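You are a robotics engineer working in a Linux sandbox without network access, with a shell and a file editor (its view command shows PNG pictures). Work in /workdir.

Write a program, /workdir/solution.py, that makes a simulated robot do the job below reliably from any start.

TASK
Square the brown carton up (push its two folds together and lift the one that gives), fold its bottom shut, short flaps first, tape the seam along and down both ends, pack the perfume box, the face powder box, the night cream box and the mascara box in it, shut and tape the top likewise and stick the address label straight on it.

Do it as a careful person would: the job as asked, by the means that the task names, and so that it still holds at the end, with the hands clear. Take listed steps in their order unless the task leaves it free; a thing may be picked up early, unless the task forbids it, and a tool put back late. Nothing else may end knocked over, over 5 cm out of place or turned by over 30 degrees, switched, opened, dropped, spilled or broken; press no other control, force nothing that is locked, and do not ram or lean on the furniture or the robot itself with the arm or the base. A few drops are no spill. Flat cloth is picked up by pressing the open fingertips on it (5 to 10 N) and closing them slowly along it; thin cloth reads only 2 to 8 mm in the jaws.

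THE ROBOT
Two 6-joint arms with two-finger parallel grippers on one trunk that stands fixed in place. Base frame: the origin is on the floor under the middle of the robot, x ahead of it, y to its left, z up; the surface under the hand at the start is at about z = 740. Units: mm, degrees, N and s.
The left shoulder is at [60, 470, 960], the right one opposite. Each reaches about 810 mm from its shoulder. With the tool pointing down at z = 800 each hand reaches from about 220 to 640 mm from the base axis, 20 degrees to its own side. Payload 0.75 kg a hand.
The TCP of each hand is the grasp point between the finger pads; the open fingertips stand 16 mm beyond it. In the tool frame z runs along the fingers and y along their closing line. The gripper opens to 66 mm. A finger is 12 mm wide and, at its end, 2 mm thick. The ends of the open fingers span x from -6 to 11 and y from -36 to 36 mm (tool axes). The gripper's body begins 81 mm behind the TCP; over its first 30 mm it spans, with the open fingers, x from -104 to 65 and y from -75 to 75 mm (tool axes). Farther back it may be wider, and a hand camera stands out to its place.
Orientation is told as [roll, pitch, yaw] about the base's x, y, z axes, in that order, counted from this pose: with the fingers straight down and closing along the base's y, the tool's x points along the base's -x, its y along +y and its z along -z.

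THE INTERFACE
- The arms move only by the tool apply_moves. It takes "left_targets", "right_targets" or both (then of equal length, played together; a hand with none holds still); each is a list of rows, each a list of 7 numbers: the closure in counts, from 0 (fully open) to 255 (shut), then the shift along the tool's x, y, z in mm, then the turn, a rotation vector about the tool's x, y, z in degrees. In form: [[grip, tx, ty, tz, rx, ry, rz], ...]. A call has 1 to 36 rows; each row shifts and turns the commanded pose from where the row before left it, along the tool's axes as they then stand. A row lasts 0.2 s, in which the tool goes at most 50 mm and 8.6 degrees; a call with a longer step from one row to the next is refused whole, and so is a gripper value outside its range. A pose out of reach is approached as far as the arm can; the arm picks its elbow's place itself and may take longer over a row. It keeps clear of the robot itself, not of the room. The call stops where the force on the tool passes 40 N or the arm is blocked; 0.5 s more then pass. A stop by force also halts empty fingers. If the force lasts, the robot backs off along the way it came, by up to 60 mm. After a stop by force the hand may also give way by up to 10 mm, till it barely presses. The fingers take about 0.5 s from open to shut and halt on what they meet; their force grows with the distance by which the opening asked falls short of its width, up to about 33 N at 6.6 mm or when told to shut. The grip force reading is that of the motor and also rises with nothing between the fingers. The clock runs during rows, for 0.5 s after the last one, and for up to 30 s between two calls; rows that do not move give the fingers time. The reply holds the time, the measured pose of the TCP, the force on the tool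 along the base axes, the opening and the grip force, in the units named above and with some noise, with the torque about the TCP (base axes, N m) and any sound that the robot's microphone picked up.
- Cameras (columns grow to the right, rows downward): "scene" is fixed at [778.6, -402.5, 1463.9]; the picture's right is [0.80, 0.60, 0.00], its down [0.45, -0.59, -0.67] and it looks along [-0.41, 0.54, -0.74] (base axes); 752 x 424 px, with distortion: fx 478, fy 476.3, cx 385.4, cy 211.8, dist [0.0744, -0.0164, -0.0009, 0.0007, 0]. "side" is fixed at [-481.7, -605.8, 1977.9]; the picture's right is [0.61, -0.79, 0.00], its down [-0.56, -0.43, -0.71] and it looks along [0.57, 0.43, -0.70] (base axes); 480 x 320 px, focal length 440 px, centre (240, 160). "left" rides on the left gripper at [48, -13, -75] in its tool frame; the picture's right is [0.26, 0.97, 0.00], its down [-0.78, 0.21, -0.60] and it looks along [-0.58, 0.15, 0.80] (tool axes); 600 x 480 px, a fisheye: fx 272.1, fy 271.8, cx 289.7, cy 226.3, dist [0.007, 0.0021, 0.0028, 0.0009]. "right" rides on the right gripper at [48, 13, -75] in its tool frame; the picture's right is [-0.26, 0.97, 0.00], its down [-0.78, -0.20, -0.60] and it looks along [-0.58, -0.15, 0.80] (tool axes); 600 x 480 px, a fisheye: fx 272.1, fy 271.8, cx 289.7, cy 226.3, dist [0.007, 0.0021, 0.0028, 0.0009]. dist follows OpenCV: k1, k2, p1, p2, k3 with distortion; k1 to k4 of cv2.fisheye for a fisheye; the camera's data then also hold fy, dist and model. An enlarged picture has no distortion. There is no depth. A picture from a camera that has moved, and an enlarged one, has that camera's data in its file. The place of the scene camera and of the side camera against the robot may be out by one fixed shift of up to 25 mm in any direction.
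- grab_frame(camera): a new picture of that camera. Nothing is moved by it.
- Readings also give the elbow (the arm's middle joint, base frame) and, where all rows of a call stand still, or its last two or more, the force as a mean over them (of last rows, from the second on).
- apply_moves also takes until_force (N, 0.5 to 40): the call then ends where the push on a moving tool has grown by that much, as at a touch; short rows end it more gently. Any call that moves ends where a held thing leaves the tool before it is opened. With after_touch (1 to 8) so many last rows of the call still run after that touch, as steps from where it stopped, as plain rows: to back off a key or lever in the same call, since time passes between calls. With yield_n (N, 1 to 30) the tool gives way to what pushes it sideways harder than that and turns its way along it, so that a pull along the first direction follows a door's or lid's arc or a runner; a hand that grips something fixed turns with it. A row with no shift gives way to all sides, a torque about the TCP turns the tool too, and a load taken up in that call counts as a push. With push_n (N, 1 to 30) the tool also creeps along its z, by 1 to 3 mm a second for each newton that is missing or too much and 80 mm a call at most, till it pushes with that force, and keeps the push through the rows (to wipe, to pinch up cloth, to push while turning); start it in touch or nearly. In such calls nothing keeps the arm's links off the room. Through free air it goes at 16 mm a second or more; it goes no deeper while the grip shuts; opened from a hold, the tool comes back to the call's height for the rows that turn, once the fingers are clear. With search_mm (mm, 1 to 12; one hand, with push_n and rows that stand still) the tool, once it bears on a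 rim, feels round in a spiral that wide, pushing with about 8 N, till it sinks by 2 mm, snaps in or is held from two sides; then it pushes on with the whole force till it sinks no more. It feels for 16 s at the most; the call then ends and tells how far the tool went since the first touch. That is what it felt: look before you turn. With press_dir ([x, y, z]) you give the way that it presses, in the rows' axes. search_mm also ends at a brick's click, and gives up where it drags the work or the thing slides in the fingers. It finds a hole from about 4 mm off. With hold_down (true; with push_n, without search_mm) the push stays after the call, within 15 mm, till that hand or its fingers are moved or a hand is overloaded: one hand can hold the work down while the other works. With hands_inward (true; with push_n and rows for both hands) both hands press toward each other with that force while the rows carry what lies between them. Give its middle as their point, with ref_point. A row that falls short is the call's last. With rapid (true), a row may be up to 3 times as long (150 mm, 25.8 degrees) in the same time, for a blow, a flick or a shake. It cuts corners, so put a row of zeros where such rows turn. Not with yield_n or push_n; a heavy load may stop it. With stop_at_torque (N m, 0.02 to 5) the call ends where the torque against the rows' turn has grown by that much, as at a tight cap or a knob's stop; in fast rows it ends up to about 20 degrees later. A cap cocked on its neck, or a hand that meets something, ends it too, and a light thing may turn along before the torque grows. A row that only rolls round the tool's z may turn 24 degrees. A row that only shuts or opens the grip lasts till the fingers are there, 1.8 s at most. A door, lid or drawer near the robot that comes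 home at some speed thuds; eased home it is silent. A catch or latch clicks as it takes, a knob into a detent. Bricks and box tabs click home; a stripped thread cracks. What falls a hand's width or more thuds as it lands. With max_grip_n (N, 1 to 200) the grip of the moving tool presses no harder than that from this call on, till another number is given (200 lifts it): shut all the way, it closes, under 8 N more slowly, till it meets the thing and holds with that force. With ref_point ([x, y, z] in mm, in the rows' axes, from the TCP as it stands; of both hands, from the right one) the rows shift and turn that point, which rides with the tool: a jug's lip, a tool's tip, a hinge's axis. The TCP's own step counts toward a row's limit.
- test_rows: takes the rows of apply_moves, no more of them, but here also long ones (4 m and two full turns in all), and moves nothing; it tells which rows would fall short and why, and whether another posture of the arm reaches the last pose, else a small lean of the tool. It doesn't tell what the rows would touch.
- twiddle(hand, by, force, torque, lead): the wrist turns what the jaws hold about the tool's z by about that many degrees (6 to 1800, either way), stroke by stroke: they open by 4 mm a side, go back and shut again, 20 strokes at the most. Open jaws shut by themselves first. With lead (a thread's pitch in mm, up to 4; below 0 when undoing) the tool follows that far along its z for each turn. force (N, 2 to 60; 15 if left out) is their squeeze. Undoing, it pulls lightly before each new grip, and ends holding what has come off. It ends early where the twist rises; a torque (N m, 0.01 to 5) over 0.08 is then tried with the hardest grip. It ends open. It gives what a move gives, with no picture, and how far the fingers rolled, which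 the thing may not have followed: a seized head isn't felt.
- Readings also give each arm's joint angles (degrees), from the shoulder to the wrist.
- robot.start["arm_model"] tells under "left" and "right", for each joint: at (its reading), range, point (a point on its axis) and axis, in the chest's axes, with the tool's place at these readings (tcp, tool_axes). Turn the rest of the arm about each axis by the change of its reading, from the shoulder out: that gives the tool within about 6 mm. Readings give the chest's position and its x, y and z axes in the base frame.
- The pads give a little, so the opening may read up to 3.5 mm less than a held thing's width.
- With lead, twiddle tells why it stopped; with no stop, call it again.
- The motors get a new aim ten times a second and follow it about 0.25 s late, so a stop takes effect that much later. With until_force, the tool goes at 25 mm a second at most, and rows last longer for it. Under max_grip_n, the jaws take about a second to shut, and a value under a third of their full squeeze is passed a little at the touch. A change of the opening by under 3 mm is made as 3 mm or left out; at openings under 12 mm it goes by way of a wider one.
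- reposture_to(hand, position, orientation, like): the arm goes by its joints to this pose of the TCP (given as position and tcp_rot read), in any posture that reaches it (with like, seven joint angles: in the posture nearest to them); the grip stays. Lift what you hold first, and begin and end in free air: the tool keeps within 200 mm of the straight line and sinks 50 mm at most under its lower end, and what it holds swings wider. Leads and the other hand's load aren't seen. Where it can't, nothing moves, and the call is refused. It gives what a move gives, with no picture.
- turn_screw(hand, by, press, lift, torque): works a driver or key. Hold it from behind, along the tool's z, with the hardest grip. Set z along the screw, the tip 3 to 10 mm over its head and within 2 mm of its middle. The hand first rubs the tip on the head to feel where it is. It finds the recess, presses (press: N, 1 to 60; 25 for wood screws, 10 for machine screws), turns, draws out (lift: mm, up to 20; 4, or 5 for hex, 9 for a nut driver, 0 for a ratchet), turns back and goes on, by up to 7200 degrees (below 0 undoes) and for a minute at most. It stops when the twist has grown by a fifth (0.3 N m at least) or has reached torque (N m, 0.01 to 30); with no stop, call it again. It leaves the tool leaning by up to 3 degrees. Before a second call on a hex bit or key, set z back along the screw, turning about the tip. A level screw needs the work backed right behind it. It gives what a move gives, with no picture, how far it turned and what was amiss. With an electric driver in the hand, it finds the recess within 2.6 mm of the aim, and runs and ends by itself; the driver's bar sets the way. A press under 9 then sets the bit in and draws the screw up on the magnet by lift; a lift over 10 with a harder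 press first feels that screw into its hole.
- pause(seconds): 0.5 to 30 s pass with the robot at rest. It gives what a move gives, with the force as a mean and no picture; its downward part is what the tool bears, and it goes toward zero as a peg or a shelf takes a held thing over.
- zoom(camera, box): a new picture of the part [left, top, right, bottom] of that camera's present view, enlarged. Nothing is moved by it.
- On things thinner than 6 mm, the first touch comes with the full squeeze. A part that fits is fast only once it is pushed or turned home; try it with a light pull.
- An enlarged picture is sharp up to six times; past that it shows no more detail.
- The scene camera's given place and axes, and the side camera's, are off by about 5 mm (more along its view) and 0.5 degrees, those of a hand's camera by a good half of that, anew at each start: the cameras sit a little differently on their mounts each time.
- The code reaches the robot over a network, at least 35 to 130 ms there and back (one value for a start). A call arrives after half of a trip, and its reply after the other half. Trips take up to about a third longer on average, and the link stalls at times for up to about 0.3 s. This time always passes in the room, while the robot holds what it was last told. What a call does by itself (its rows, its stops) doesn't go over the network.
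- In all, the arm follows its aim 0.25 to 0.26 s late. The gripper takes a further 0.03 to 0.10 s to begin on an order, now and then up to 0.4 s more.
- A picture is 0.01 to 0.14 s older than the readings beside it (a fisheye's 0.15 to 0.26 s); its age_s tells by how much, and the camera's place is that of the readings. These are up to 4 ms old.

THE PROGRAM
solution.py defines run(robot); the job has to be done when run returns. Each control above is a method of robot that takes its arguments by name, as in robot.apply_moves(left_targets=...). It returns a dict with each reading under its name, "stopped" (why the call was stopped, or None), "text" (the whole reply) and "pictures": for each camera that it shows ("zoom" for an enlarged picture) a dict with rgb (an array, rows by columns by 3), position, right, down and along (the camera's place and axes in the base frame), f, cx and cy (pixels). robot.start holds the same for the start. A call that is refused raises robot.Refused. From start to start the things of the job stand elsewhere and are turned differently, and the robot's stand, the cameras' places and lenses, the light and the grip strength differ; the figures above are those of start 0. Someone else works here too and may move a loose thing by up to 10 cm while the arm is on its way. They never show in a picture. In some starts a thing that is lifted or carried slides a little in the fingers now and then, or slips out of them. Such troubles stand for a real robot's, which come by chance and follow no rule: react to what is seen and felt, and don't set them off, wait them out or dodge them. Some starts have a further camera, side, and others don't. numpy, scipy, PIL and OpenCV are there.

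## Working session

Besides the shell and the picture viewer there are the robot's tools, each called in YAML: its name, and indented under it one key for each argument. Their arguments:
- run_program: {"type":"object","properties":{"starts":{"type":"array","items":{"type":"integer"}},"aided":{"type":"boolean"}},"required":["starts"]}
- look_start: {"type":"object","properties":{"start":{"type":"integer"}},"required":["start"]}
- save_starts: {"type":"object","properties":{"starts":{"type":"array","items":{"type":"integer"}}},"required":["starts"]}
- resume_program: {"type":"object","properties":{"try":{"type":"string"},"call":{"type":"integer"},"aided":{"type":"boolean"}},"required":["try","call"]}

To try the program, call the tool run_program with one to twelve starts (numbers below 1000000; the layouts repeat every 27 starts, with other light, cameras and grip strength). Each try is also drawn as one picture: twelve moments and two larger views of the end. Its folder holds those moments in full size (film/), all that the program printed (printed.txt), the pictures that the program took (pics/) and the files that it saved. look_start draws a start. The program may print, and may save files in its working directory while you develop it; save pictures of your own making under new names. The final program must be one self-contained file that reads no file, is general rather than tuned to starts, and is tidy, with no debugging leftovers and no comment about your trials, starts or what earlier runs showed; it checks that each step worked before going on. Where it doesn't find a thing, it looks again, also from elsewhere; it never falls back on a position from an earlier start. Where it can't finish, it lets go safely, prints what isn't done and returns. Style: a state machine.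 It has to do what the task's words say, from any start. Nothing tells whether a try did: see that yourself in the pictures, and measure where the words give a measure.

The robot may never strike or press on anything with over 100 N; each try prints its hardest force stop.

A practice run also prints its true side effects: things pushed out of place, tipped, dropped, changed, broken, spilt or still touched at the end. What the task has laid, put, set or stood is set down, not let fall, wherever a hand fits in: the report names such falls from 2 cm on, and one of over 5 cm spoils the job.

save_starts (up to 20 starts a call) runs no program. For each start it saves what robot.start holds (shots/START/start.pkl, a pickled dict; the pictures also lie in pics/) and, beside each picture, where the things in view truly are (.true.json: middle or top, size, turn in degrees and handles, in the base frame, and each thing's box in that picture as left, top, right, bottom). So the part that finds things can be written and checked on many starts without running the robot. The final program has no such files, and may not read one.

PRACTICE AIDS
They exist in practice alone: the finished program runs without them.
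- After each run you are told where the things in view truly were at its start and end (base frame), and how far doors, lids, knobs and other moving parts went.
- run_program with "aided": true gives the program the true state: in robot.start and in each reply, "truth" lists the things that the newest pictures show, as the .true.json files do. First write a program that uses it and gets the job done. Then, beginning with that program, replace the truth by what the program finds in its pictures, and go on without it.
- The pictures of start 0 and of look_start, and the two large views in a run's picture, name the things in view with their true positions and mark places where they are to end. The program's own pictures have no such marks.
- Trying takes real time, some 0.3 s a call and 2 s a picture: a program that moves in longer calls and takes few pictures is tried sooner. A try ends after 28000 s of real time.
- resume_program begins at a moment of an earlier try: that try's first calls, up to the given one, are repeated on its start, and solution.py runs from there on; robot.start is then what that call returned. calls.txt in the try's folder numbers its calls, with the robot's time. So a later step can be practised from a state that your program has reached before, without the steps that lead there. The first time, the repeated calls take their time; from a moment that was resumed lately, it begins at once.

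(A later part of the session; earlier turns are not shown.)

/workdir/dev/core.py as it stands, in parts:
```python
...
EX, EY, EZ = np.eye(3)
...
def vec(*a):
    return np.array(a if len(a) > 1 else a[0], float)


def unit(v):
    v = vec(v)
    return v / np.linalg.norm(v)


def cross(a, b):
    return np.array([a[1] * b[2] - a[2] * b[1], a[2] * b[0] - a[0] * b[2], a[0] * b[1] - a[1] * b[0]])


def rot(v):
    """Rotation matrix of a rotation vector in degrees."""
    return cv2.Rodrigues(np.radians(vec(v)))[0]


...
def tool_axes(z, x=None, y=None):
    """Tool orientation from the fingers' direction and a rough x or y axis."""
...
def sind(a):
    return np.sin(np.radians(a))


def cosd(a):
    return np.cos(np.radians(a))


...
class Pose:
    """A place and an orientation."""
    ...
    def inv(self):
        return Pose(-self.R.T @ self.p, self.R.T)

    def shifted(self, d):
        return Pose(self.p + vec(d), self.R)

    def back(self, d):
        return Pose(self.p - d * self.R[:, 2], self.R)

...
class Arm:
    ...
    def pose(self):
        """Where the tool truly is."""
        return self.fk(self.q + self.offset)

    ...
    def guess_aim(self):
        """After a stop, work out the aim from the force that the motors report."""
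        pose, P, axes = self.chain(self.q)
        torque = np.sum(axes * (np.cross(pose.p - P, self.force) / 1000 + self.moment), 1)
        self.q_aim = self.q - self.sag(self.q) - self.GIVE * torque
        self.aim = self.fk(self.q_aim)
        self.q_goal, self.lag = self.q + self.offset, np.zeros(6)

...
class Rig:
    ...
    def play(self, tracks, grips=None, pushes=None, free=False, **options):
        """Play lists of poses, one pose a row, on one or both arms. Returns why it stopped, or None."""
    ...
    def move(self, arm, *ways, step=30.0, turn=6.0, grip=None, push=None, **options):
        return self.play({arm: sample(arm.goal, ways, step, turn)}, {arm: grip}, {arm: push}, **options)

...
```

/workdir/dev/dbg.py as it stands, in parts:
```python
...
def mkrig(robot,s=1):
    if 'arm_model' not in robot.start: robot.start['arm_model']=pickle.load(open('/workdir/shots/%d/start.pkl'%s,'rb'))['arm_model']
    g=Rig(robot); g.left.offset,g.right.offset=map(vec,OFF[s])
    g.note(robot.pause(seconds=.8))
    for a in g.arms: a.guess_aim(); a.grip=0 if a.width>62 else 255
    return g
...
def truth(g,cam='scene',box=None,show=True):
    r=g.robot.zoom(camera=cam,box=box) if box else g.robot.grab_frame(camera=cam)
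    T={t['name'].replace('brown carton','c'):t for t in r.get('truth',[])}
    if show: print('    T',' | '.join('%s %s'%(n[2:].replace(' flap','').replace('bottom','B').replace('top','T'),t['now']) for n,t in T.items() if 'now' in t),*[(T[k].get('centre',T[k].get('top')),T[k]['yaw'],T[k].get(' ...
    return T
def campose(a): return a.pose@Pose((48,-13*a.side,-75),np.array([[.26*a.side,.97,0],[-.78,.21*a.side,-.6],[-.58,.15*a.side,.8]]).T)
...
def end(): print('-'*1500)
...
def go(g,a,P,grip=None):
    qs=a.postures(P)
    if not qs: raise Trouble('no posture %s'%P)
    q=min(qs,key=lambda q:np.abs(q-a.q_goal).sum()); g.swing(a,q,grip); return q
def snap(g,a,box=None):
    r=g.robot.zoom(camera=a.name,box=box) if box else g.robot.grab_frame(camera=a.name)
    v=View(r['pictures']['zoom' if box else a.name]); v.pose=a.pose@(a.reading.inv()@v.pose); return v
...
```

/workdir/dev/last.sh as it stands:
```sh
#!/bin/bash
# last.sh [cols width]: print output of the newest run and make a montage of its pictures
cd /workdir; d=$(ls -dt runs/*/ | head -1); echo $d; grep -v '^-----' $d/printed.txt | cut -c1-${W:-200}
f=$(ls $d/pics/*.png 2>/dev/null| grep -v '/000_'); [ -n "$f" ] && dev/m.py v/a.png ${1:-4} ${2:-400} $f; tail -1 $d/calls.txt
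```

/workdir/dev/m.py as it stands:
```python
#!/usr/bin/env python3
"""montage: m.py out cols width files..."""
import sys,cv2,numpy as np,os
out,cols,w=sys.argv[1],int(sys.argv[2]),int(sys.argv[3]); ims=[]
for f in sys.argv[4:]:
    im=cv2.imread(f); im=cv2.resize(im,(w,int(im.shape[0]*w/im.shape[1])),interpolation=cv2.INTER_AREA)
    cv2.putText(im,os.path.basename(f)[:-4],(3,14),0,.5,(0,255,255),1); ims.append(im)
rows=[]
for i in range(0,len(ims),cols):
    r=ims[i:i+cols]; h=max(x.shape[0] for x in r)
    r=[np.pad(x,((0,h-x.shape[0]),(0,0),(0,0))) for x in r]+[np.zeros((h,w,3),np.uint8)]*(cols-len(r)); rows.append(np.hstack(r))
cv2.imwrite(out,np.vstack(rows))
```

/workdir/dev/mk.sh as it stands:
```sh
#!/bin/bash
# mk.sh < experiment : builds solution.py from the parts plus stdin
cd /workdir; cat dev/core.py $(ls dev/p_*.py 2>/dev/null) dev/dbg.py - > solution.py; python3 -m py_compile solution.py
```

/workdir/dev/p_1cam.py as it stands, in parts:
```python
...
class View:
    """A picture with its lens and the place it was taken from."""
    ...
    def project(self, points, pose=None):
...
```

View /workdir/v/a.png

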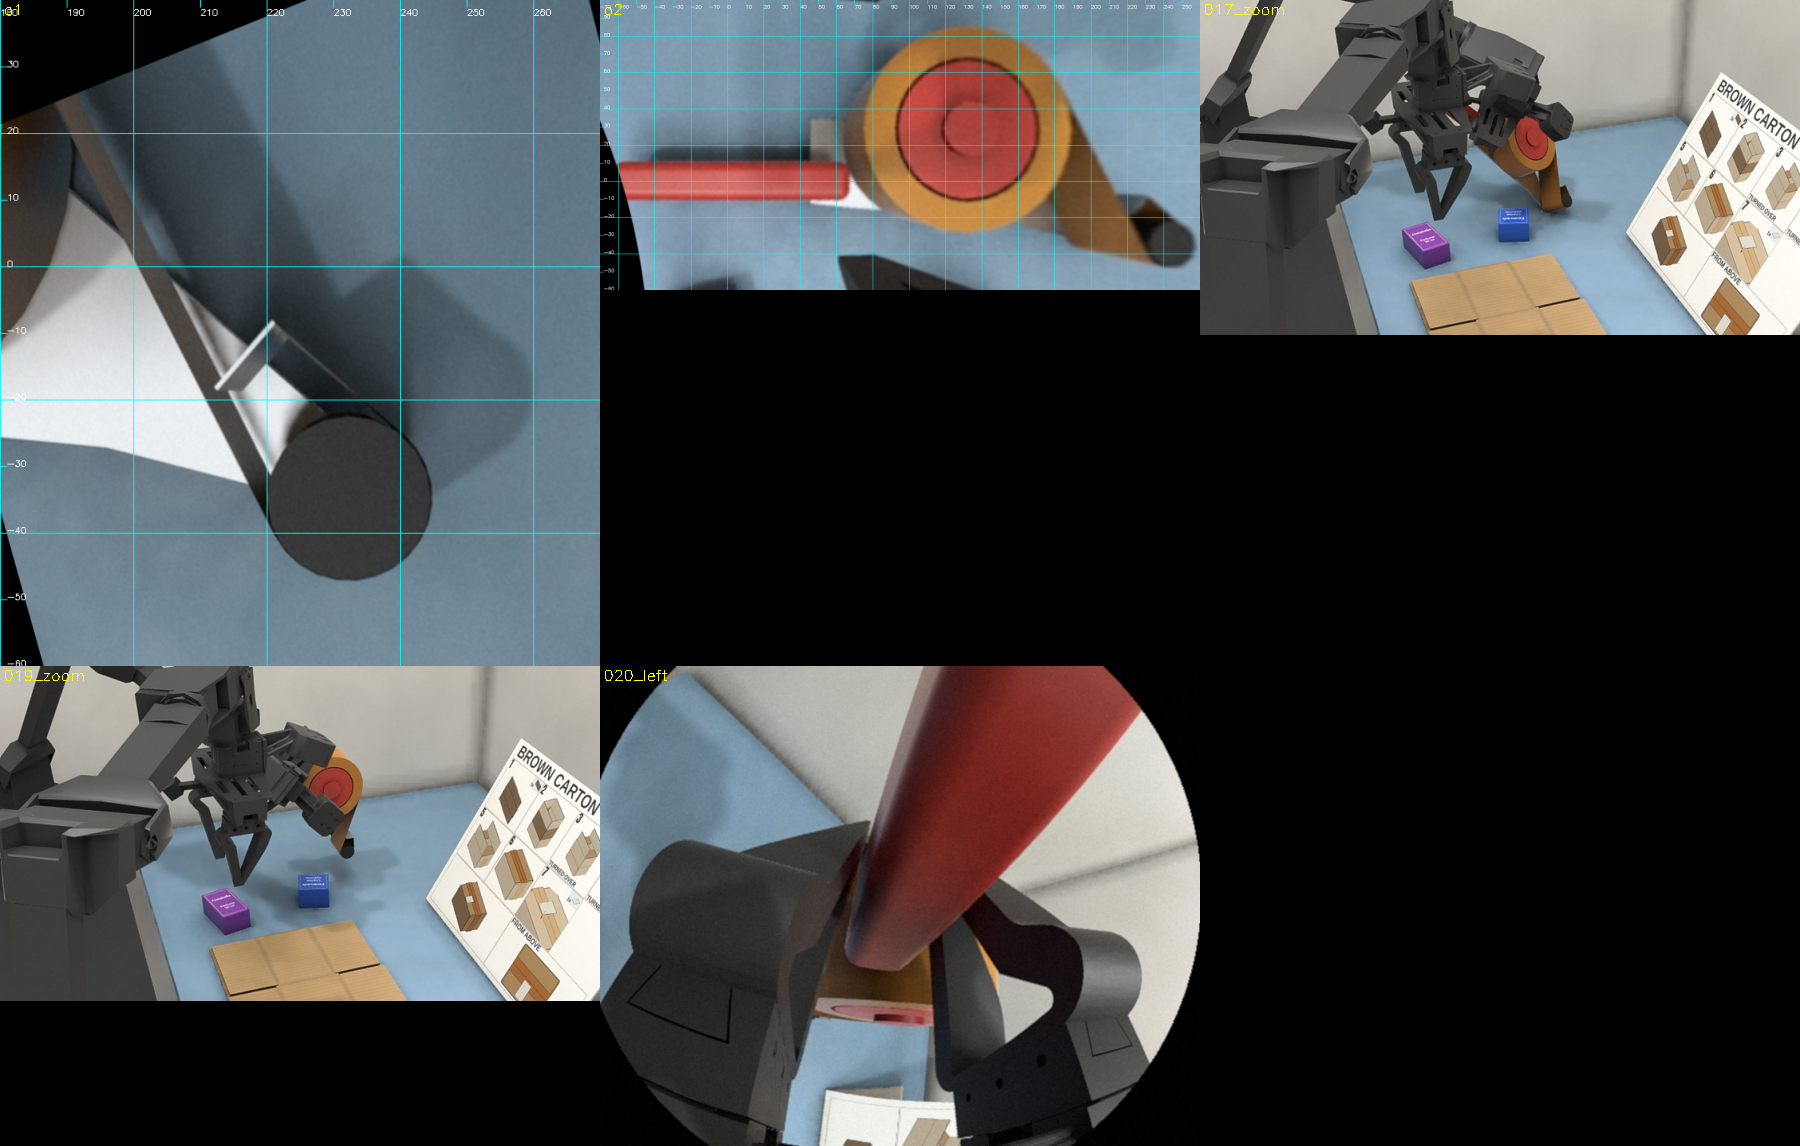

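```bash
cd /workdir
cat >> dev/dbg.py <<'E'
HOLD=Pose((232.3,-34.7,0)).inv()@Pose((49,0,-7.5),tool_axes((sind(20),0,-cosd(20)),x=(-1,0,0)))
def gunp(p,a,m=EY,n=EZ):
    gx=-(cosd(a)*m+sind(a)*n); gy=-sind(a)*m+cosd(a)*n; return Pose(p,np.stack([gx,gy,cross(gx,gy)],1))
def lookp(a,eye,target,xhint):
    d=unit(vec(target)-vec(eye)); Rm=tool_axes(d,x=xhint)@rot((0,10,0)); return Pose(eye,Rm)@Pose((-48,13*a.side,75))
def zoomat(g,a,P,half=60):
    c=campose(a).inv()@vec(P); r=np.hypot(c[0],c[1]); t=np.arctan2(r,c[2])*272/r; u,v=290+c[0]*t,226+c[1]*t
    u,v=np.clip(u,half,600-half),np.clip(v,half,480-half)
    return snap(g,a,[int(u-half),int(v-half),int(u+half),int(v+half)])
def szoom(g,P,half=50,cam='scene'):
    if not hasattr(g,'sv'): g.sv={k:View(v) for k,v in pickle.load(open('/workdir/shots/1/start.pkl','rb'))['pictures'].items()}
    u,v=g.sv[cam].project(vec(P)); return truth(g,cam,[int(u-half*1.3),int(v-half),int(u+half*1.3),int(v+half)],0)
E
dev/mk.sh <<'E'
def run(robot):
    g=mkrig(robot); L,R=g.arms
    L.load=(0.35,HOLD.inv()@vec(-105,45,0)); L.guess_aim()
    RC=HOLD.inv().p
    def roller(): return L.pose@RC
    r=Pose((470,-95,751),tool_axes((0,.5,-1),x=(0,1,0))).back(16)
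    go(g,R,r.shifted((0,0,60)),0); g.move(R,r,step=10); g.play({R:[r]*2},pushes={R:((0,0,-12),(0,0,16))})
    p0=vec(400,10,753+12.5)
    q=go(g,L,gunp(p0+(0,80,110),50)@HOLD); print(q,L.q+L.offset-q,L.trim)
    g.move(L,gunp(p0+(0,0,25),50)@HOLD,free=True); print(roller()-p0,L.trim); szoom(g,p0)
    g.move(L,gunp(p0,50)@HOLD,step=5)
    P=((0,0,-3),RC)
    g.move(L,gunp(p0,50)@HOLD,push=P); print('down',roller()-p0,L.force,g.reply['text'][-200:]); szoom(g,p0)
    for d in (30,70,120):
        g.move(L,gunp(p0+(0,d,0),50)@HOLD,push=P,step=8); print(d,roller()-p0,L.force,L.moment); T=szoom(g,p0+(0,d/2,0))
    for a in (90,120,140,150,160):
        g.move(L,gunp(p0+(0,120,0),a)@HOLD,push=P,step=12); print(a,roller()-p0,L.force,L.moment,L.q,g.reply['text'][-80:]); T=szoom(g,p0+(0,100,20))
    g.move(L,gunp(p0+(0,130,50),160)@HOLD,step=8); print(a,roller()-p0,L.force); T=szoom(g,p0+(0,100,20)); print([t for k,t in T.items() if 'tape' in k])
    end()
E
```

```text
(no output)
```

resume_program:
  try: "027_start1"
  call: 17
  aided: true

```text
start 1: the program crashed; ended at 53 s after 22 calls; force stops 0; side effects: pc carton back is still touched; pc carton back top is still touched; pc gun is still touched; pc label is still touched; picture: runs/028_start1/film.png
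truly, at the start (base frame, mm): perfume box middle [323.0, 280.0, 757.0], turned 13.0 degrees; brown carton inside top [355.0, 105.0, 813.0], turned -90.0 degrees; face powder box middle [459.0, -317.0, 752.0], turned -10.0 degrees; night cream box middle [473.0, 291.0, 758.0], turned 164.0 degrees; mascara box middle [359.0, -225.0, 751.0], turned 175.0 degrees; address label middle [513.0, -240.0, 815.0], turned -90.0 degrees; brown carton left bottom flap middle [318.0, 135.0, 748.0], turned to 0.0 degrees (shut 90.0, open 0.0); brown carton front bottom flap middle [314.0, 105.0, 742.0], turned to 0.0 degrees (shut 90.0, open 0.0); brown carton left wall middle [395.0, 135.0, 748.0], turned to 2.0 degrees (shut 90.0, open 0.0); brown carton back bottom flap middle [314.0, -35.0, 751.0], turned to 0.0 degrees (shut 90.0, open 0.0); brown carton right bottom flap middle [318.0, -65.0, 744.0], turned to -0.0 degrees (shut 90.0, open 0.0); brown carton left top flap middle [472.0, 135.0, 748.0], turned to 0.0 degrees (shut 90.0, open 0.0); brown carton front top flap middle [476.0, 105.0, 742.0], turned to 0.0 degrees (shut 90.0, open 0.0); brown carton back wall middle [395.0, -35.0, 751.0], turned to 178.0 degrees (shut 90.0, open 0.0); brown carton right wall middle [395.0, -65.0, 744.0], turned to 2.0 degrees (shut 90.0, open 0.0); brown carton back top flap middle [476.0, -35.0, 751.0], turned to 0.0 degrees (shut 90.0, open 0.0)
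truly, at the end (base frame, mm): perfume box middle [323.0, 280.0, 757.0], turned 13.0 degrees; brown carton inside top [354.0, 101.0, 817.0], turned -89.0 degrees; face powder box middle [459.0, -317.0, 752.0], turned -10.0 degrees; night cream box middle [473.0, 291.0, 758.0], turned 164.0 degrees; mascara box middle [359.0, -225.0, 751.0], turned 175.0 degrees; address label middle [513.0, -240.0, 815.0], turned -90.0 degrees; brown carton right top flap middle [473.0, -65.0, 742.0], turned to 0.0 degrees (shut 90.0, open 0.0); brown carton back top flap middle [477.0, -35.0, 749.0], turned to 0.4 degrees (shut 90.0, open 0.0); red tape gun middle [393.0, -11.0, 837.0], turned 92.0 degrees; brown carton right wall middle [396.0, -66.0, 742.0], turned to 2.0 degrees (shut 90.0, open 0.0); brown carton back wall middle [396.0, -36.0, 749.0], turned to 178.0 degrees (shut 90.0, open 0.0); brown carton back bottom flap middle [314.0, -37.0, 749.0], turned to 0.0 degrees (shut 90.0, open 0.0); brown carton right bottom flap middle [318.0, -67.0, 742.0], turned to 0.0 degrees (shut 90.0, open 0.0); label feeder middle [576.0, -240.0, 777.0], turned -90.0 degrees; brown carton front top flap middle [475.0, 106.0, 745.0], turned to -0.0 degrees (shut 90.0, open 0.0); brown carton left wall middle [393.0, 134.0, 753.0], turned to 2.0 degrees (shut 90.0, open 0.0)
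truly, parts that move: brown carton left bottom flap turns from 90 (shut) to 0 (open) degrees: 0 at the start, 0 to 0 on the way, 0 at the end; brown carton front bottom flap turns from 90 (shut) to 0 (open) degrees: 0 at the start, 0 to 0 on the way, 0 at the end; brown carton left wall turns from 90 (shut) to 0 (open) degrees: 2 at the start, 2 to 2 on the way, 2 at the end; brown carton back bottom flap turns from 90 (shut) to 0 (open) degrees: 0 at the start, 0 to 0 on the way, 0 at the end; brown carton right bottom flap turns from 90 (shut) to 0 (open) degrees: -0 at the start, -0 to -0 on the way, 0 at the end; brown carton left top flap turns from 90 (shut) to 0 (open) degrees: 0 at the start, 0 to 0 on the way, 0 at the end; brown carton front top flap turns from 90 (shut) to 0 (open) degrees: 0 at the start, 0 to 0 on the way, -0 at the end; brown carton back wall turns from 90 (shut) to 0 (open) degrees: 178 at the start, 178 to 178 on the way, 178 at the end
[  56.9   -2.6  127.5 -105.5   43.8  -13.2] [ 0.5 -1.   0.1  1.7 -1.4 -1.9] [-0.4  0.7 -0.  -1.2  1.   1.4]
[-8.9 -0.8 26.1] [-0.8  1.3 -0.7 -1.   1.3  1.3]
down [-2.1 -3.7  1.8] [-0.5 -0.5  0.5] lbow: [270.8, -324.2, 1126.0]
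left joints allow a turn about the tool's z of: [170.0, -170.0]
chest position: [-0.1, -0.1, 959.9]
chest axes: [[1.0, 0.0, 0.0003], [0.0, 1.0, 0.0], [-0.0003, 0.0, 1.0]]
30 [-2.3 24.   2.9] [ 1.2 -3.8 -3.9] [-0.1 -0.1  0.1]
70 [-1.1 63.   4.1] [ 1.1 -3.7 -4.2] [-0.2 -0.   0.1]
120 [ -1.1 111.6   4.1] [ 3.1 -3.4 -3.5] [-0.1  0.   0.1]
90 [  2.5 116.8   4.5] [-0.8  2.3  3. ] [ 0.1 -0.  -0.1] [ 66.3  23.9 106.1 -88.2  60.9 -59.2] 1, 959.9]
chest axes: [[1.0, 0.0, 0.0003], [0.0, 1.0, 0.0], [-0.0003, 0.0, 1.0]]
120 [ -2.4 123.7   1. ] [-0.1  5.7  1.4] [ 0.4 -0.1 -0.2] [ 71.6  47.3  74.  -77.8  76.1 -98.6] 1, 959.9]
chest axes: [[1.0, 0.0, 0.0003], [0.0, 1.0, 0.0], [-0.0003, 0.0, 1.0]]
140 [  0.7 117.4  18.9] [-2.   5.3 12.8] [ 0.5  0.1 -0.1] [  73.7   65.9   46.7  -79.3   86.2 -123.6] 9]
chest axes: [[1.0, 0.0, 0.0004], [0.0, 1.0, -0.0001], [-0.0004, 0.0001, 1.0]]
Traceback (most recent call last):
  File "solution.py", line 449, in run
    g.move(L,gunp(p0+(0,120,0),a)@HOLD,push=P,step=12); print(a,roller()-p0,L.force,L.moment,L.q,g.reply['text'][-80:]); T=szoom(g,p0+(0,100,20))
    ~~~~~~^^^^^^^^^^^^^^^^^^^^^^^^^^^^^^^^^^^^^^^^^^^^
  File "solution.py", line 285, in move
    return self.play({arm: sample(arm.goal, ways, step, turn)}, {arm: grip}, {arm: push}, **options)
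           ~~~~~~~~~^^^^^^^^^^^^^^^^^^^^^^^^^^^^^^^^^^^^^^^^^^^^^^^^^^^^^^^^^^^^^^^^^^^^^^^^^^^^^^^^
  File "solution.py", line 269, in play
    rows = {arm: arm.rows(padded(track), padded((grips or {}).get(arm)), padded((pushes or {}).get(arm)))
                 ~~~~~~~~^^^^^^^^^^^^^^^^^^^^^^^^^^^^^^^^^^^^^^^^^^^^^^^^^^^^^^^^^^^^^^^^^^^^^^^^^^^^^^^^
  File "solution.py", line 201, in rows
    raise Trouble("the %s arm does not reach %s" % (self.name, goal.p.round()))
<run_path>.Trouble: the left arm does not reach [407. -37. 847.]
```

```bash
cd /workdir && W=300 dev/last.sh 4 450
```

```text
runs/028_start1/
[  56.9   -2.6  127.5 -105.5   43.8  -13.2] [ 0.5 -1.   0.1  1.7 -1.4 -1.9] [-0.4  0.7 -0.  -1.2  1.   1.4]
[-8.9 -0.8 26.1] [-0.8  1.3 -0.7 -1.   1.3  1.3]
down [-2.1 -3.7  1.8] [-0.5 -0.5  0.5] lbow: [270.8, -324.2, 1126.0]
left joints allow a turn about the tool's z of: [170.0, -170.0]
chest position: [-0.1, -0.1, 959.9]
chest axes: [[1.0, 0.0, 0.0003], [0.0, 1.0, 0.0], [-0.0003, 0.0, 1.0]]
30 [-2.3 24.   2.9] [ 1.2 -3.8 -3.9] [-0.1 -0.1  0.1]
70 [-1.1 63.   4.1] [ 1.1 -3.7 -4.2] [-0.2 -0.   0.1]
120 [ -1.1 111.6   4.1] [ 3.1 -3.4 -3.5] [-0.1  0.   0.1]
90 [  2.5 116.8   4.5] [-0.8  2.3  3. ] [ 0.1 -0.  -0.1] [ 66.3  23.9 106.1 -88.2  60.9 -59.2] 1, 959.9]
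chest axes: [[1.0, 0.0, 0.0003], [0.0, 1.0, 0.0], [-0.0003, 0.0, 1.0]]
120 [ -2.4 123.7   1. ] [-0.1  5.7  1.4] [ 0.4 -0.1 -0.2] [ 71.6  47.3  74.  -77.8  76.1 -98.6] 1, 959.9]
chest axes: [[1.0, 0.0, 0.0003], [0.0, 1.0, 0.0], [-0.0003, 0.0, 1.0]]
140 [  0.7 117.4  18.9] [-2.   5.3 12.8] [ 0.5  0.1 -0.1] [  73.7   65.9   46.7  -79.3   86.2 -123.6] 9]
chest axes: [[1.0, 0.0, 0.0004], [0.0, 1.0, -0.0001], [-0.0004, 0.0001, 1.0]]
Traceback (most recent call last):
  File "solution.py", line 449, in run
    g.move(L,gunp(p0+(0,120,0),a)@HOLD,push=P,step=12); print(a,roller()-p0,L.force,L.moment,L.q,g.reply['text'][-80:]); T=szoom(g,p0+(0,100,20))
    ~~~~~~^^^^^^^^^^^^^^^^^^^^^^^^^^^^^^^^^^^^^^^^^^^^
  File "solution.py", line 285, in move
    return self.play({arm: sample(arm.goal, ways, step, turn)}, {arm: grip}, {arm: push}, **options)
           ~~~~~~~~~^^^^^^^^^^^^^^^^^^^^^^^^^^^^^^^^^^^^^^^^^^^^^^^^^^^^^^^^^^^^^^^^^^^^^^^^^^^^^^^^
  File "solution.py", line 269, in play
    rows = {arm: arm.rows(padded(track), padded((grips or {}).get(arm)), padded((pushes or {}).get(arm)))
                 ~~~~~~~~^^^^^^^^^^^^^^^^^^^^^^^^^^^^^^^^^^^^^^^^^^^^^^^^^^^^^^^^^^^^^^^^^^^^^^^^^^^^^^^^
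  File "solution.py", line 201, in rows
    raise Trouble("the %s arm does not reach %s" % (self.name, goal.p.round()))
<run_path>.Trouble: the left arm does not reach [407. -37. 847.]
39 52.8 s zoom
```

View /workdir/v/a.png

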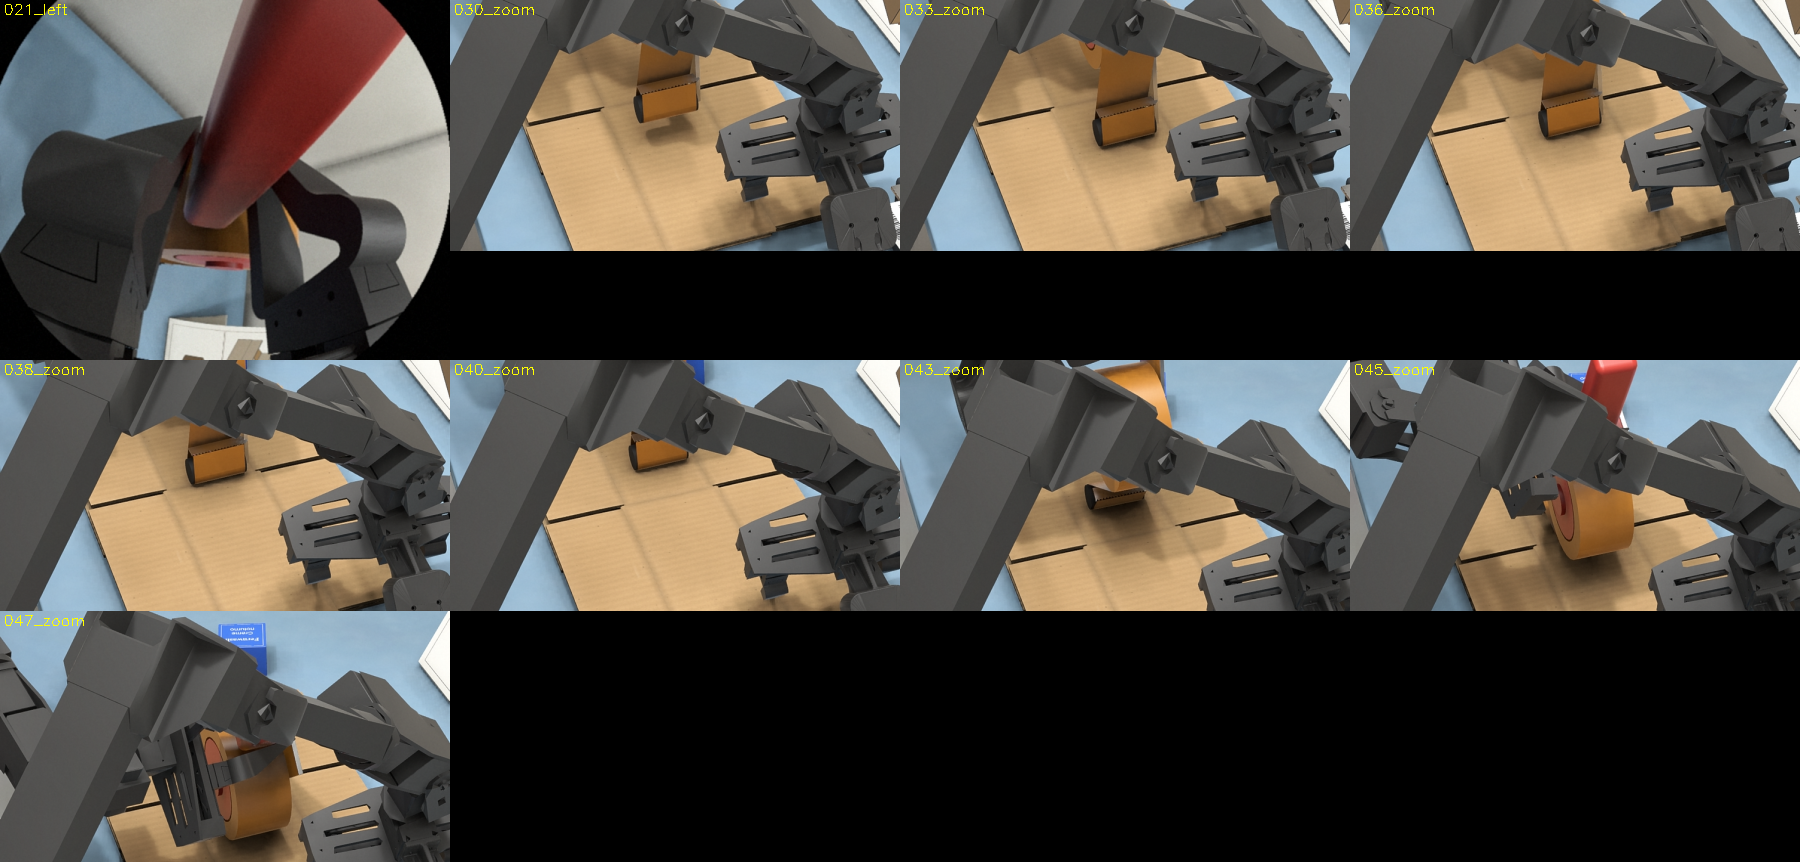

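```bash
cd /workdir; ls; ls dev runs; wc -l dev/*.py
```

```text
__pycache__
dev
pics
runs
shots
solution.py
start0
v
dev:
cal1.py
cal2.py
cal3.py
core.py
dbg.py
last.sh
lib0.py
m.py
mk.sh
off.py
ov.py
p_1cam.py

runs:
002_start0
004_start0
005_start0
006_start1
006_start12
007_start1
008_start1
009_start1
010_start1
011_start1
012_start1
013_start1
014_start1
015_start1
016_start1
017_start1
018_start1
019_start1
020_start1
021_start1
022_start1
023_start1
024_start1
025_start1
026_start1
027_start1
028_start1
   48 dev/cal1.py
   33 dev/cal2.py
   17 dev/cal3.py
  305 dev/core.py
   65 dev/dbg.py
   82 dev/lib0.py
   12 dev/m.py
    8 dev/off.py
   18 dev/ov.py
   62 dev/p_1cam.py
  650 total
```

```bash
cd /workdir; cat dev/core.py
```

```text
import numpy as np
import cv2
from scipy.optimize import least_squares
from scipy.spatial.transform import Rotation

TABLE = 740.0
EX, EY, EZ = np.eye(3)
TOOL_DOWN = np.diag([-1.0, 1.0, -1.0])


class Trouble(Exception):
    """A step did not work."""


# ---------------------------------------------------------------- geometry

def vec(*a):
    return np.array(a if len(a) > 1 else a[0], float)


def unit(v):
    v = vec(v)
    return v / np.linalg.norm(v)


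def cross(a, b):
    return np.array([a[1] * b[2] - a[2] * b[1], a[2] * b[0] - a[0] * b[2], a[0] * b[1] - a[1] * b[0]])


def rot(v):
    """Rotation matrix of a rotation vector in degrees."""
    return cv2.Rodrigues(np.radians(vec(v)))[0]


def rotvec(R):
    return Rotation.from_matrix(R).as_rotvec(degrees=True)


def tool_axes(z, x=None, y=None):
    """Tool orientation from the fingers' direction and a rough x or y axis."""
    z = unit(z)
    if x is None:
        x = cross(vec(y), z)
    x = unit(vec(x) - z * (vec(x) @ z))
    return np.stack([x, cross(z, x), z], 1)


def sind(a):
    return np.sin(np.radians(a))


def cosd(a):
    return np.cos(np.radians(a))


def wrap(a, period=360.0):
    return (a + period / 2) % period - period / 2


class Pose:
    """A place and an orientation."""

    def __init__(self, p=(0, 0, 0), R=None):
        self.p = vec(p)
        self.R = np.eye(3) if R is None else R

    def __matmul__(self, o):
        if isinstance(o, Pose):
            return Pose(self.p + self.R @ o.p, self.R @ o.R)
        return vec(o) @ self.R.T + self.p

    def inv(self):
        return Pose(-self.R.T @ self.p, self.R.T)

    def shifted(self, d):
        return Pose(self.p + vec(d), self.R)

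    def back(self, d):
        return Pose(self.p - d * self.R[:, 2], self.R)

    def turned(self, v, about):
        Q = rot(v)
        return Pose(vec(about) + Q @ (self.p - vec(about)), Q @ self.R)

    def toward(self, o, t):
        return Pose(self.p + t * (o.p - self.p), rot(t * rotvec(o.R @ self.R.T)) @ self.R)

    def gap(self, o):
        return np.linalg.norm(o.p - self.p), np.linalg.norm(rotvec(o.R @ self.R.T))


# ---------------------------------------------------------------- arms

class Arm:
    """One arm: kinematics, its joints' give and friction, and where it was last told to be."""

    JOINTS = [0, 1, 3, 4, 5, 6]
    GIVE = vec(0.68, 0.22, 0.2, 0.9, 0.45, 4.8)          # degrees per N m
    FRICTION = vec(0.1, 0.7, 0.39, 0.14, 0.17, 0.17)     # degrees of lag

    def __init__(self, name, start):
        m, chest = start["arm_model"][name], vec(start["chest position"])
        self.name, self.side = name, 1 if name == "left" else -1
        self.at = vec(m["at"])[self.JOINTS]
        self.limits = vec(m["range"])[self.JOINTS]
        self.points = vec(m["point"])[self.JOINTS] + chest
        self.axes = np.array([unit(m["axis"][i]) for i in self.JOINTS])
        u, _, vt = np.linalg.svd(vec(m["tool_axes"]).T)
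        self.home = Pose(vec(m["tcp"]) + chest, u @ vt)
        self.offset = np.zeros(6)
        self.load = (0.0, np.zeros(3))
        self.grip = 0
        self.lag = np.zeros(6)
        self.trim = np.zeros(6)
        self.read(start)
        self.guess_aim()
        self.q_goal = self.q + self.offset

    def chain(self, q):
        R, t, points, axes = np.eye(3), np.zeros(3), np.empty((6, 3)), np.empty((6, 3))
        turn = self.axes * np.radians(q - self.at)[:, None]
        for i in range(6):
            points[i], axes[i] = R @ self.points[i] + t, R @ self.axes[i]
            R = R @ cv2.Rodrigues(turn[i])[0]
            t = points[i] - R @ self.points[i]
        return Pose(R @ self.home.p + t, R @ self.home.R), points, axes

    def fk(self, q):
        return self.chain(q)[0]

    def ik(self, goal, q, rounds=40):
        """Joint angles for a pose, from a first guess, and by how much they miss it."""
        q = vec(q)
        for _ in range(rounds):
            pose, points, axes = self.chain(q)
            e = np.concatenate([goal.p - pose.p, 200 * np.radians(rotvec(goal.R @ pose.R.T))])
            if e @ e < 0.002:
                break
            J = np.vstack([np.cross(axes, pose.p - points).T, 200 * axes.T])
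            d = np.degrees(J.T @ np.linalg.solve(J @ J.T + 30 * np.eye(6), e))
            q = np.clip(q + d * min(1, 20 / np.abs(d).max()), *self.limits.T)
        return q, np.linalg.norm(e)

    def postures(self, goal):
        """The joint angles that reach a pose with the elbow up: one set for each way of the wrist."""
        shoulder, elbow, wrist = self.points[[1, 2, 4]]
        a, b = np.linalg.norm(elbow - shoulder), np.linalg.norm(wrist - elbow)
        w = goal.back(np.linalg.norm(self.home.p - wrist)).p - shoulder
        d = np.linalg.norm(w)
        if not 80 < d < a + b - 1:
            return []
        rise = np.degrees(np.arcsin(w[2] / d))
        upper = rise + np.degrees(np.arccos((a * a + d * d - b * b) / (2 * a * d)))
        fore = rise - np.degrees(np.arccos((b * b + d * d - a * a) / (2 * b * d)))
        heading = np.degrees(np.arctan2(w[1], w[0]))
        M = (rot(heading * EZ) @ rot(-fore * EY)).T @ goal.R @ rot(-90 * EY)
        roll, pitch, twist = np.degrees([np.arctan2(M[1, 0], -M[2, 0]), np.arccos(np.clip(M[0, 0], -1, 1)),
                                         np.arctan2(M[0, 1], M[0, 2])])
        out = []
        for sign, half in ((1, 0), (-1, 180)):
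            q = vec(-self.side * heading, 78.7 - upper, 11.3 + upper - fore,
                    wrap(half - self.side * roll), sign * pitch, wrap(half - self.side * twist))
            if np.all(q > self.limits[:, 0]) and np.all(q < self.limits[:, 1]):
                out.append(q)
        return out

    def read(self, reply):
        n = self.name
        turn = Rotation.from_euler("xyz", reply[n + "_tcp_rot"], degrees=True).as_matrix()
        self.reading = Pose(reply[n + "_position"], turn @ TOOL_DOWN)
        self.q = self.ik(self.reading, vec(reply[n + "_joint angles"])[self.JOINTS], 3)[0]
        self.width = reply[n + "_width"]
        self.force = vec(reply.get(n + "_mean force", reply[n + "_contact_force"]))
        self.moment = vec(reply[n + "_moment"])

    @property
    def pose(self):
        """Where the tool truly is."""
        return self.fk(self.q + self.offset)

    def sag(self, q, push=None):
        """How far the joints give under the arm's weight, its load and a push of the tool."""
        pose, P, axes = self.chain(q)
        weights = [(0.4 * P[1] + 0.6 * P[2], 0.48, 2), (0.4 * P[2] + 0.6 * P[3], 0.2, 3),
                   (0.4 * P[3] + 0.6 * P[4], 0.25, 4), (P[5], 0.07, 5), (pose.back(110).p, 0.42, 6),
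                   (pose @ self.load[1], self.load[0], 6)]
        forces = [(at, -9.81 * kg * EZ, n) for at, kg, n in weights]
        if push is not None:
            forces.append((pose @ push[1], -vec(push[0]), 6))
        torque = np.zeros(6)
        for at, f, n in forces:
            torque[:n] += np.sum(axes[:n] * np.cross(at - P[:n], f), 1) / 1000
        return self.GIVE * torque

    def rows(self, poses, grips, pushes):
        """Rows that take the true tool through these poses; notes the new aim."""
        q, rows = self.q_goal, []
        for goal, grip, push in zip(poses, grips, pushes):
            q_new, miss = self.ik(goal, q) if isinstance(goal, Pose) else (goal, 0)
            if miss > 6:
                raise Trouble("the %s arm does not reach %s" % (self.name, goal.p.round()))
            self.lag = np.clip(self.lag + (q_new - q) / 0.12, -1, 1)
            q = q_new
            self.q_aim = q - self.offset - self.sag(q, push) + self.FRICTION * self.lag + self.trim
            aim = self.fk(self.q_aim)
            step = self.aim.inv() @ aim
            shift, turn = step.p, rotvec(step.R)
            scale = min(1, 49.5 / max(np.linalg.norm(shift), 1e-6), 8.5 / max(np.linalg.norm(turn), 1e-6))
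            self.aim = self.aim @ Pose(shift * scale, rot(turn * scale))
            self.grip = self.grip if grip is None else grip
            rows.append([int(self.grip)] + (np.r_[shift, turn] * scale).tolist())
        self.q_goal = q
        return rows

    def learn(self, gain=0.7):
        """After a move through free air, take what is left of the miss into the trim."""
        miss = self.q_goal - self.offset - self.q
        if np.abs(miss).max() < 2.5:
            self.trim = np.clip(self.trim + gain * miss, -1.5, 1.5)

    def guess_aim(self):
        """After a stop, work out the aim from the force that the motors report."""
        pose, P, axes = self.chain(self.q)
        torque = np.sum(axes * (np.cross(pose.p - P, self.force) / 1000 + self.moment), 1)
        self.q_aim = self.q - self.sag(self.q) - self.GIVE * torque
        self.aim = self.fk(self.q_aim)
        self.q_goal, self.lag = self.q + self.offset, np.zeros(6)

    @property
    def goal(self):
        """Where the tool was last sent."""
        return self.fk(self.q_goal)


def sample(start, ways, step, turn=6.0):
    """Poses along straight legs through the ways, at most so far apart."""
    out = []
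    for way in ways:
        mm, deg = start.gap(way)
        n = max(1, int(np.ceil(max(mm / step, deg / turn))))
        out += [start.toward(way, (i + 1) / n) for i in range(n)]
        start = way
    return out


class Rig:
    """Both arms, moved in true coordinates."""

    def __init__(self, robot):
        self.robot = robot
        self.left, self.right = Arm("left", robot.start), Arm("right", robot.start)
        self.arms = (self.left, self.right)
        self.reply = robot.start

    def note(self, reply):
        self.reply = reply
        for arm in self.arms:
            arm.read(reply)
        return reply

    def play(self, tracks, grips=None, pushes=None, free=False, **options):
        """Play lists of poses, one pose a row, on one or both arms. Returns why it stopped, or None."""
        n = max(len(t) for t in tracks.values())

        def padded(items):
            items = items if isinstance(items, list) else [items]
            return items + items[-1:] * (n - len(items))

        rows = {arm: arm.rows(padded(track), padded((grips or {}).get(arm)), padded((pushes or {}).get(arm)))
                for arm, track in tracks.items()}
        for i in range(0, n, 36):
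            targets = {arm.name + "_targets": r[i:i + 36] for arm, r in rows.items()}
            stopped = self.note(self.robot.apply_moves(**targets, **options))["stopped"]
            if stopped:
                self.note(self.robot.pause(seconds=0.6))
                for arm in tracks:
                    arm.guess_aim()
                return stopped
        if free:
            for arm in tracks:
                arm.learn()
        return None

    def move(self, arm, *ways, step=30.0, turn=6.0, grip=None, push=None, **options):
        return self.play({arm: sample(arm.goal, ways, step, turn)}, {arm: grip}, {arm: push}, **options)

    def move_both(self, left, right, step=30.0, turn=6.0, **options):
        return self.play({self.left: sample(self.left.goal, left, step, turn),
                          self.right: sample(self.right.goal, right, step, turn)}, **options)

    def swing(self, arm, q, grip=None):
        """Go to these joint angles, all joints turning evenly."""
        n = int(np.abs(q - arm.q_goal).sum() / 3) + 2
        track, last = [], arm.goal
        for t in np.linspace(0, 1, n)[1:]:
            here = arm.q_goal + t * (q - arm.q_goal)
            mm, deg = last.gap(arm.fk(here))
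            if mm > 25 or deg > 4.5 or t == 1:
                track.append(here)
                last = arm.fk(here)
        return self.play({arm: track}, {arm: grip}, free=True)

    def set_grip(self, arm, grip, **options):
        arm.grip = grip
        self.note(self.robot.apply_moves(**{arm.name + "_targets": [[int(grip), 0, 0, 0, 0, 0, 0]]}, **options))
```

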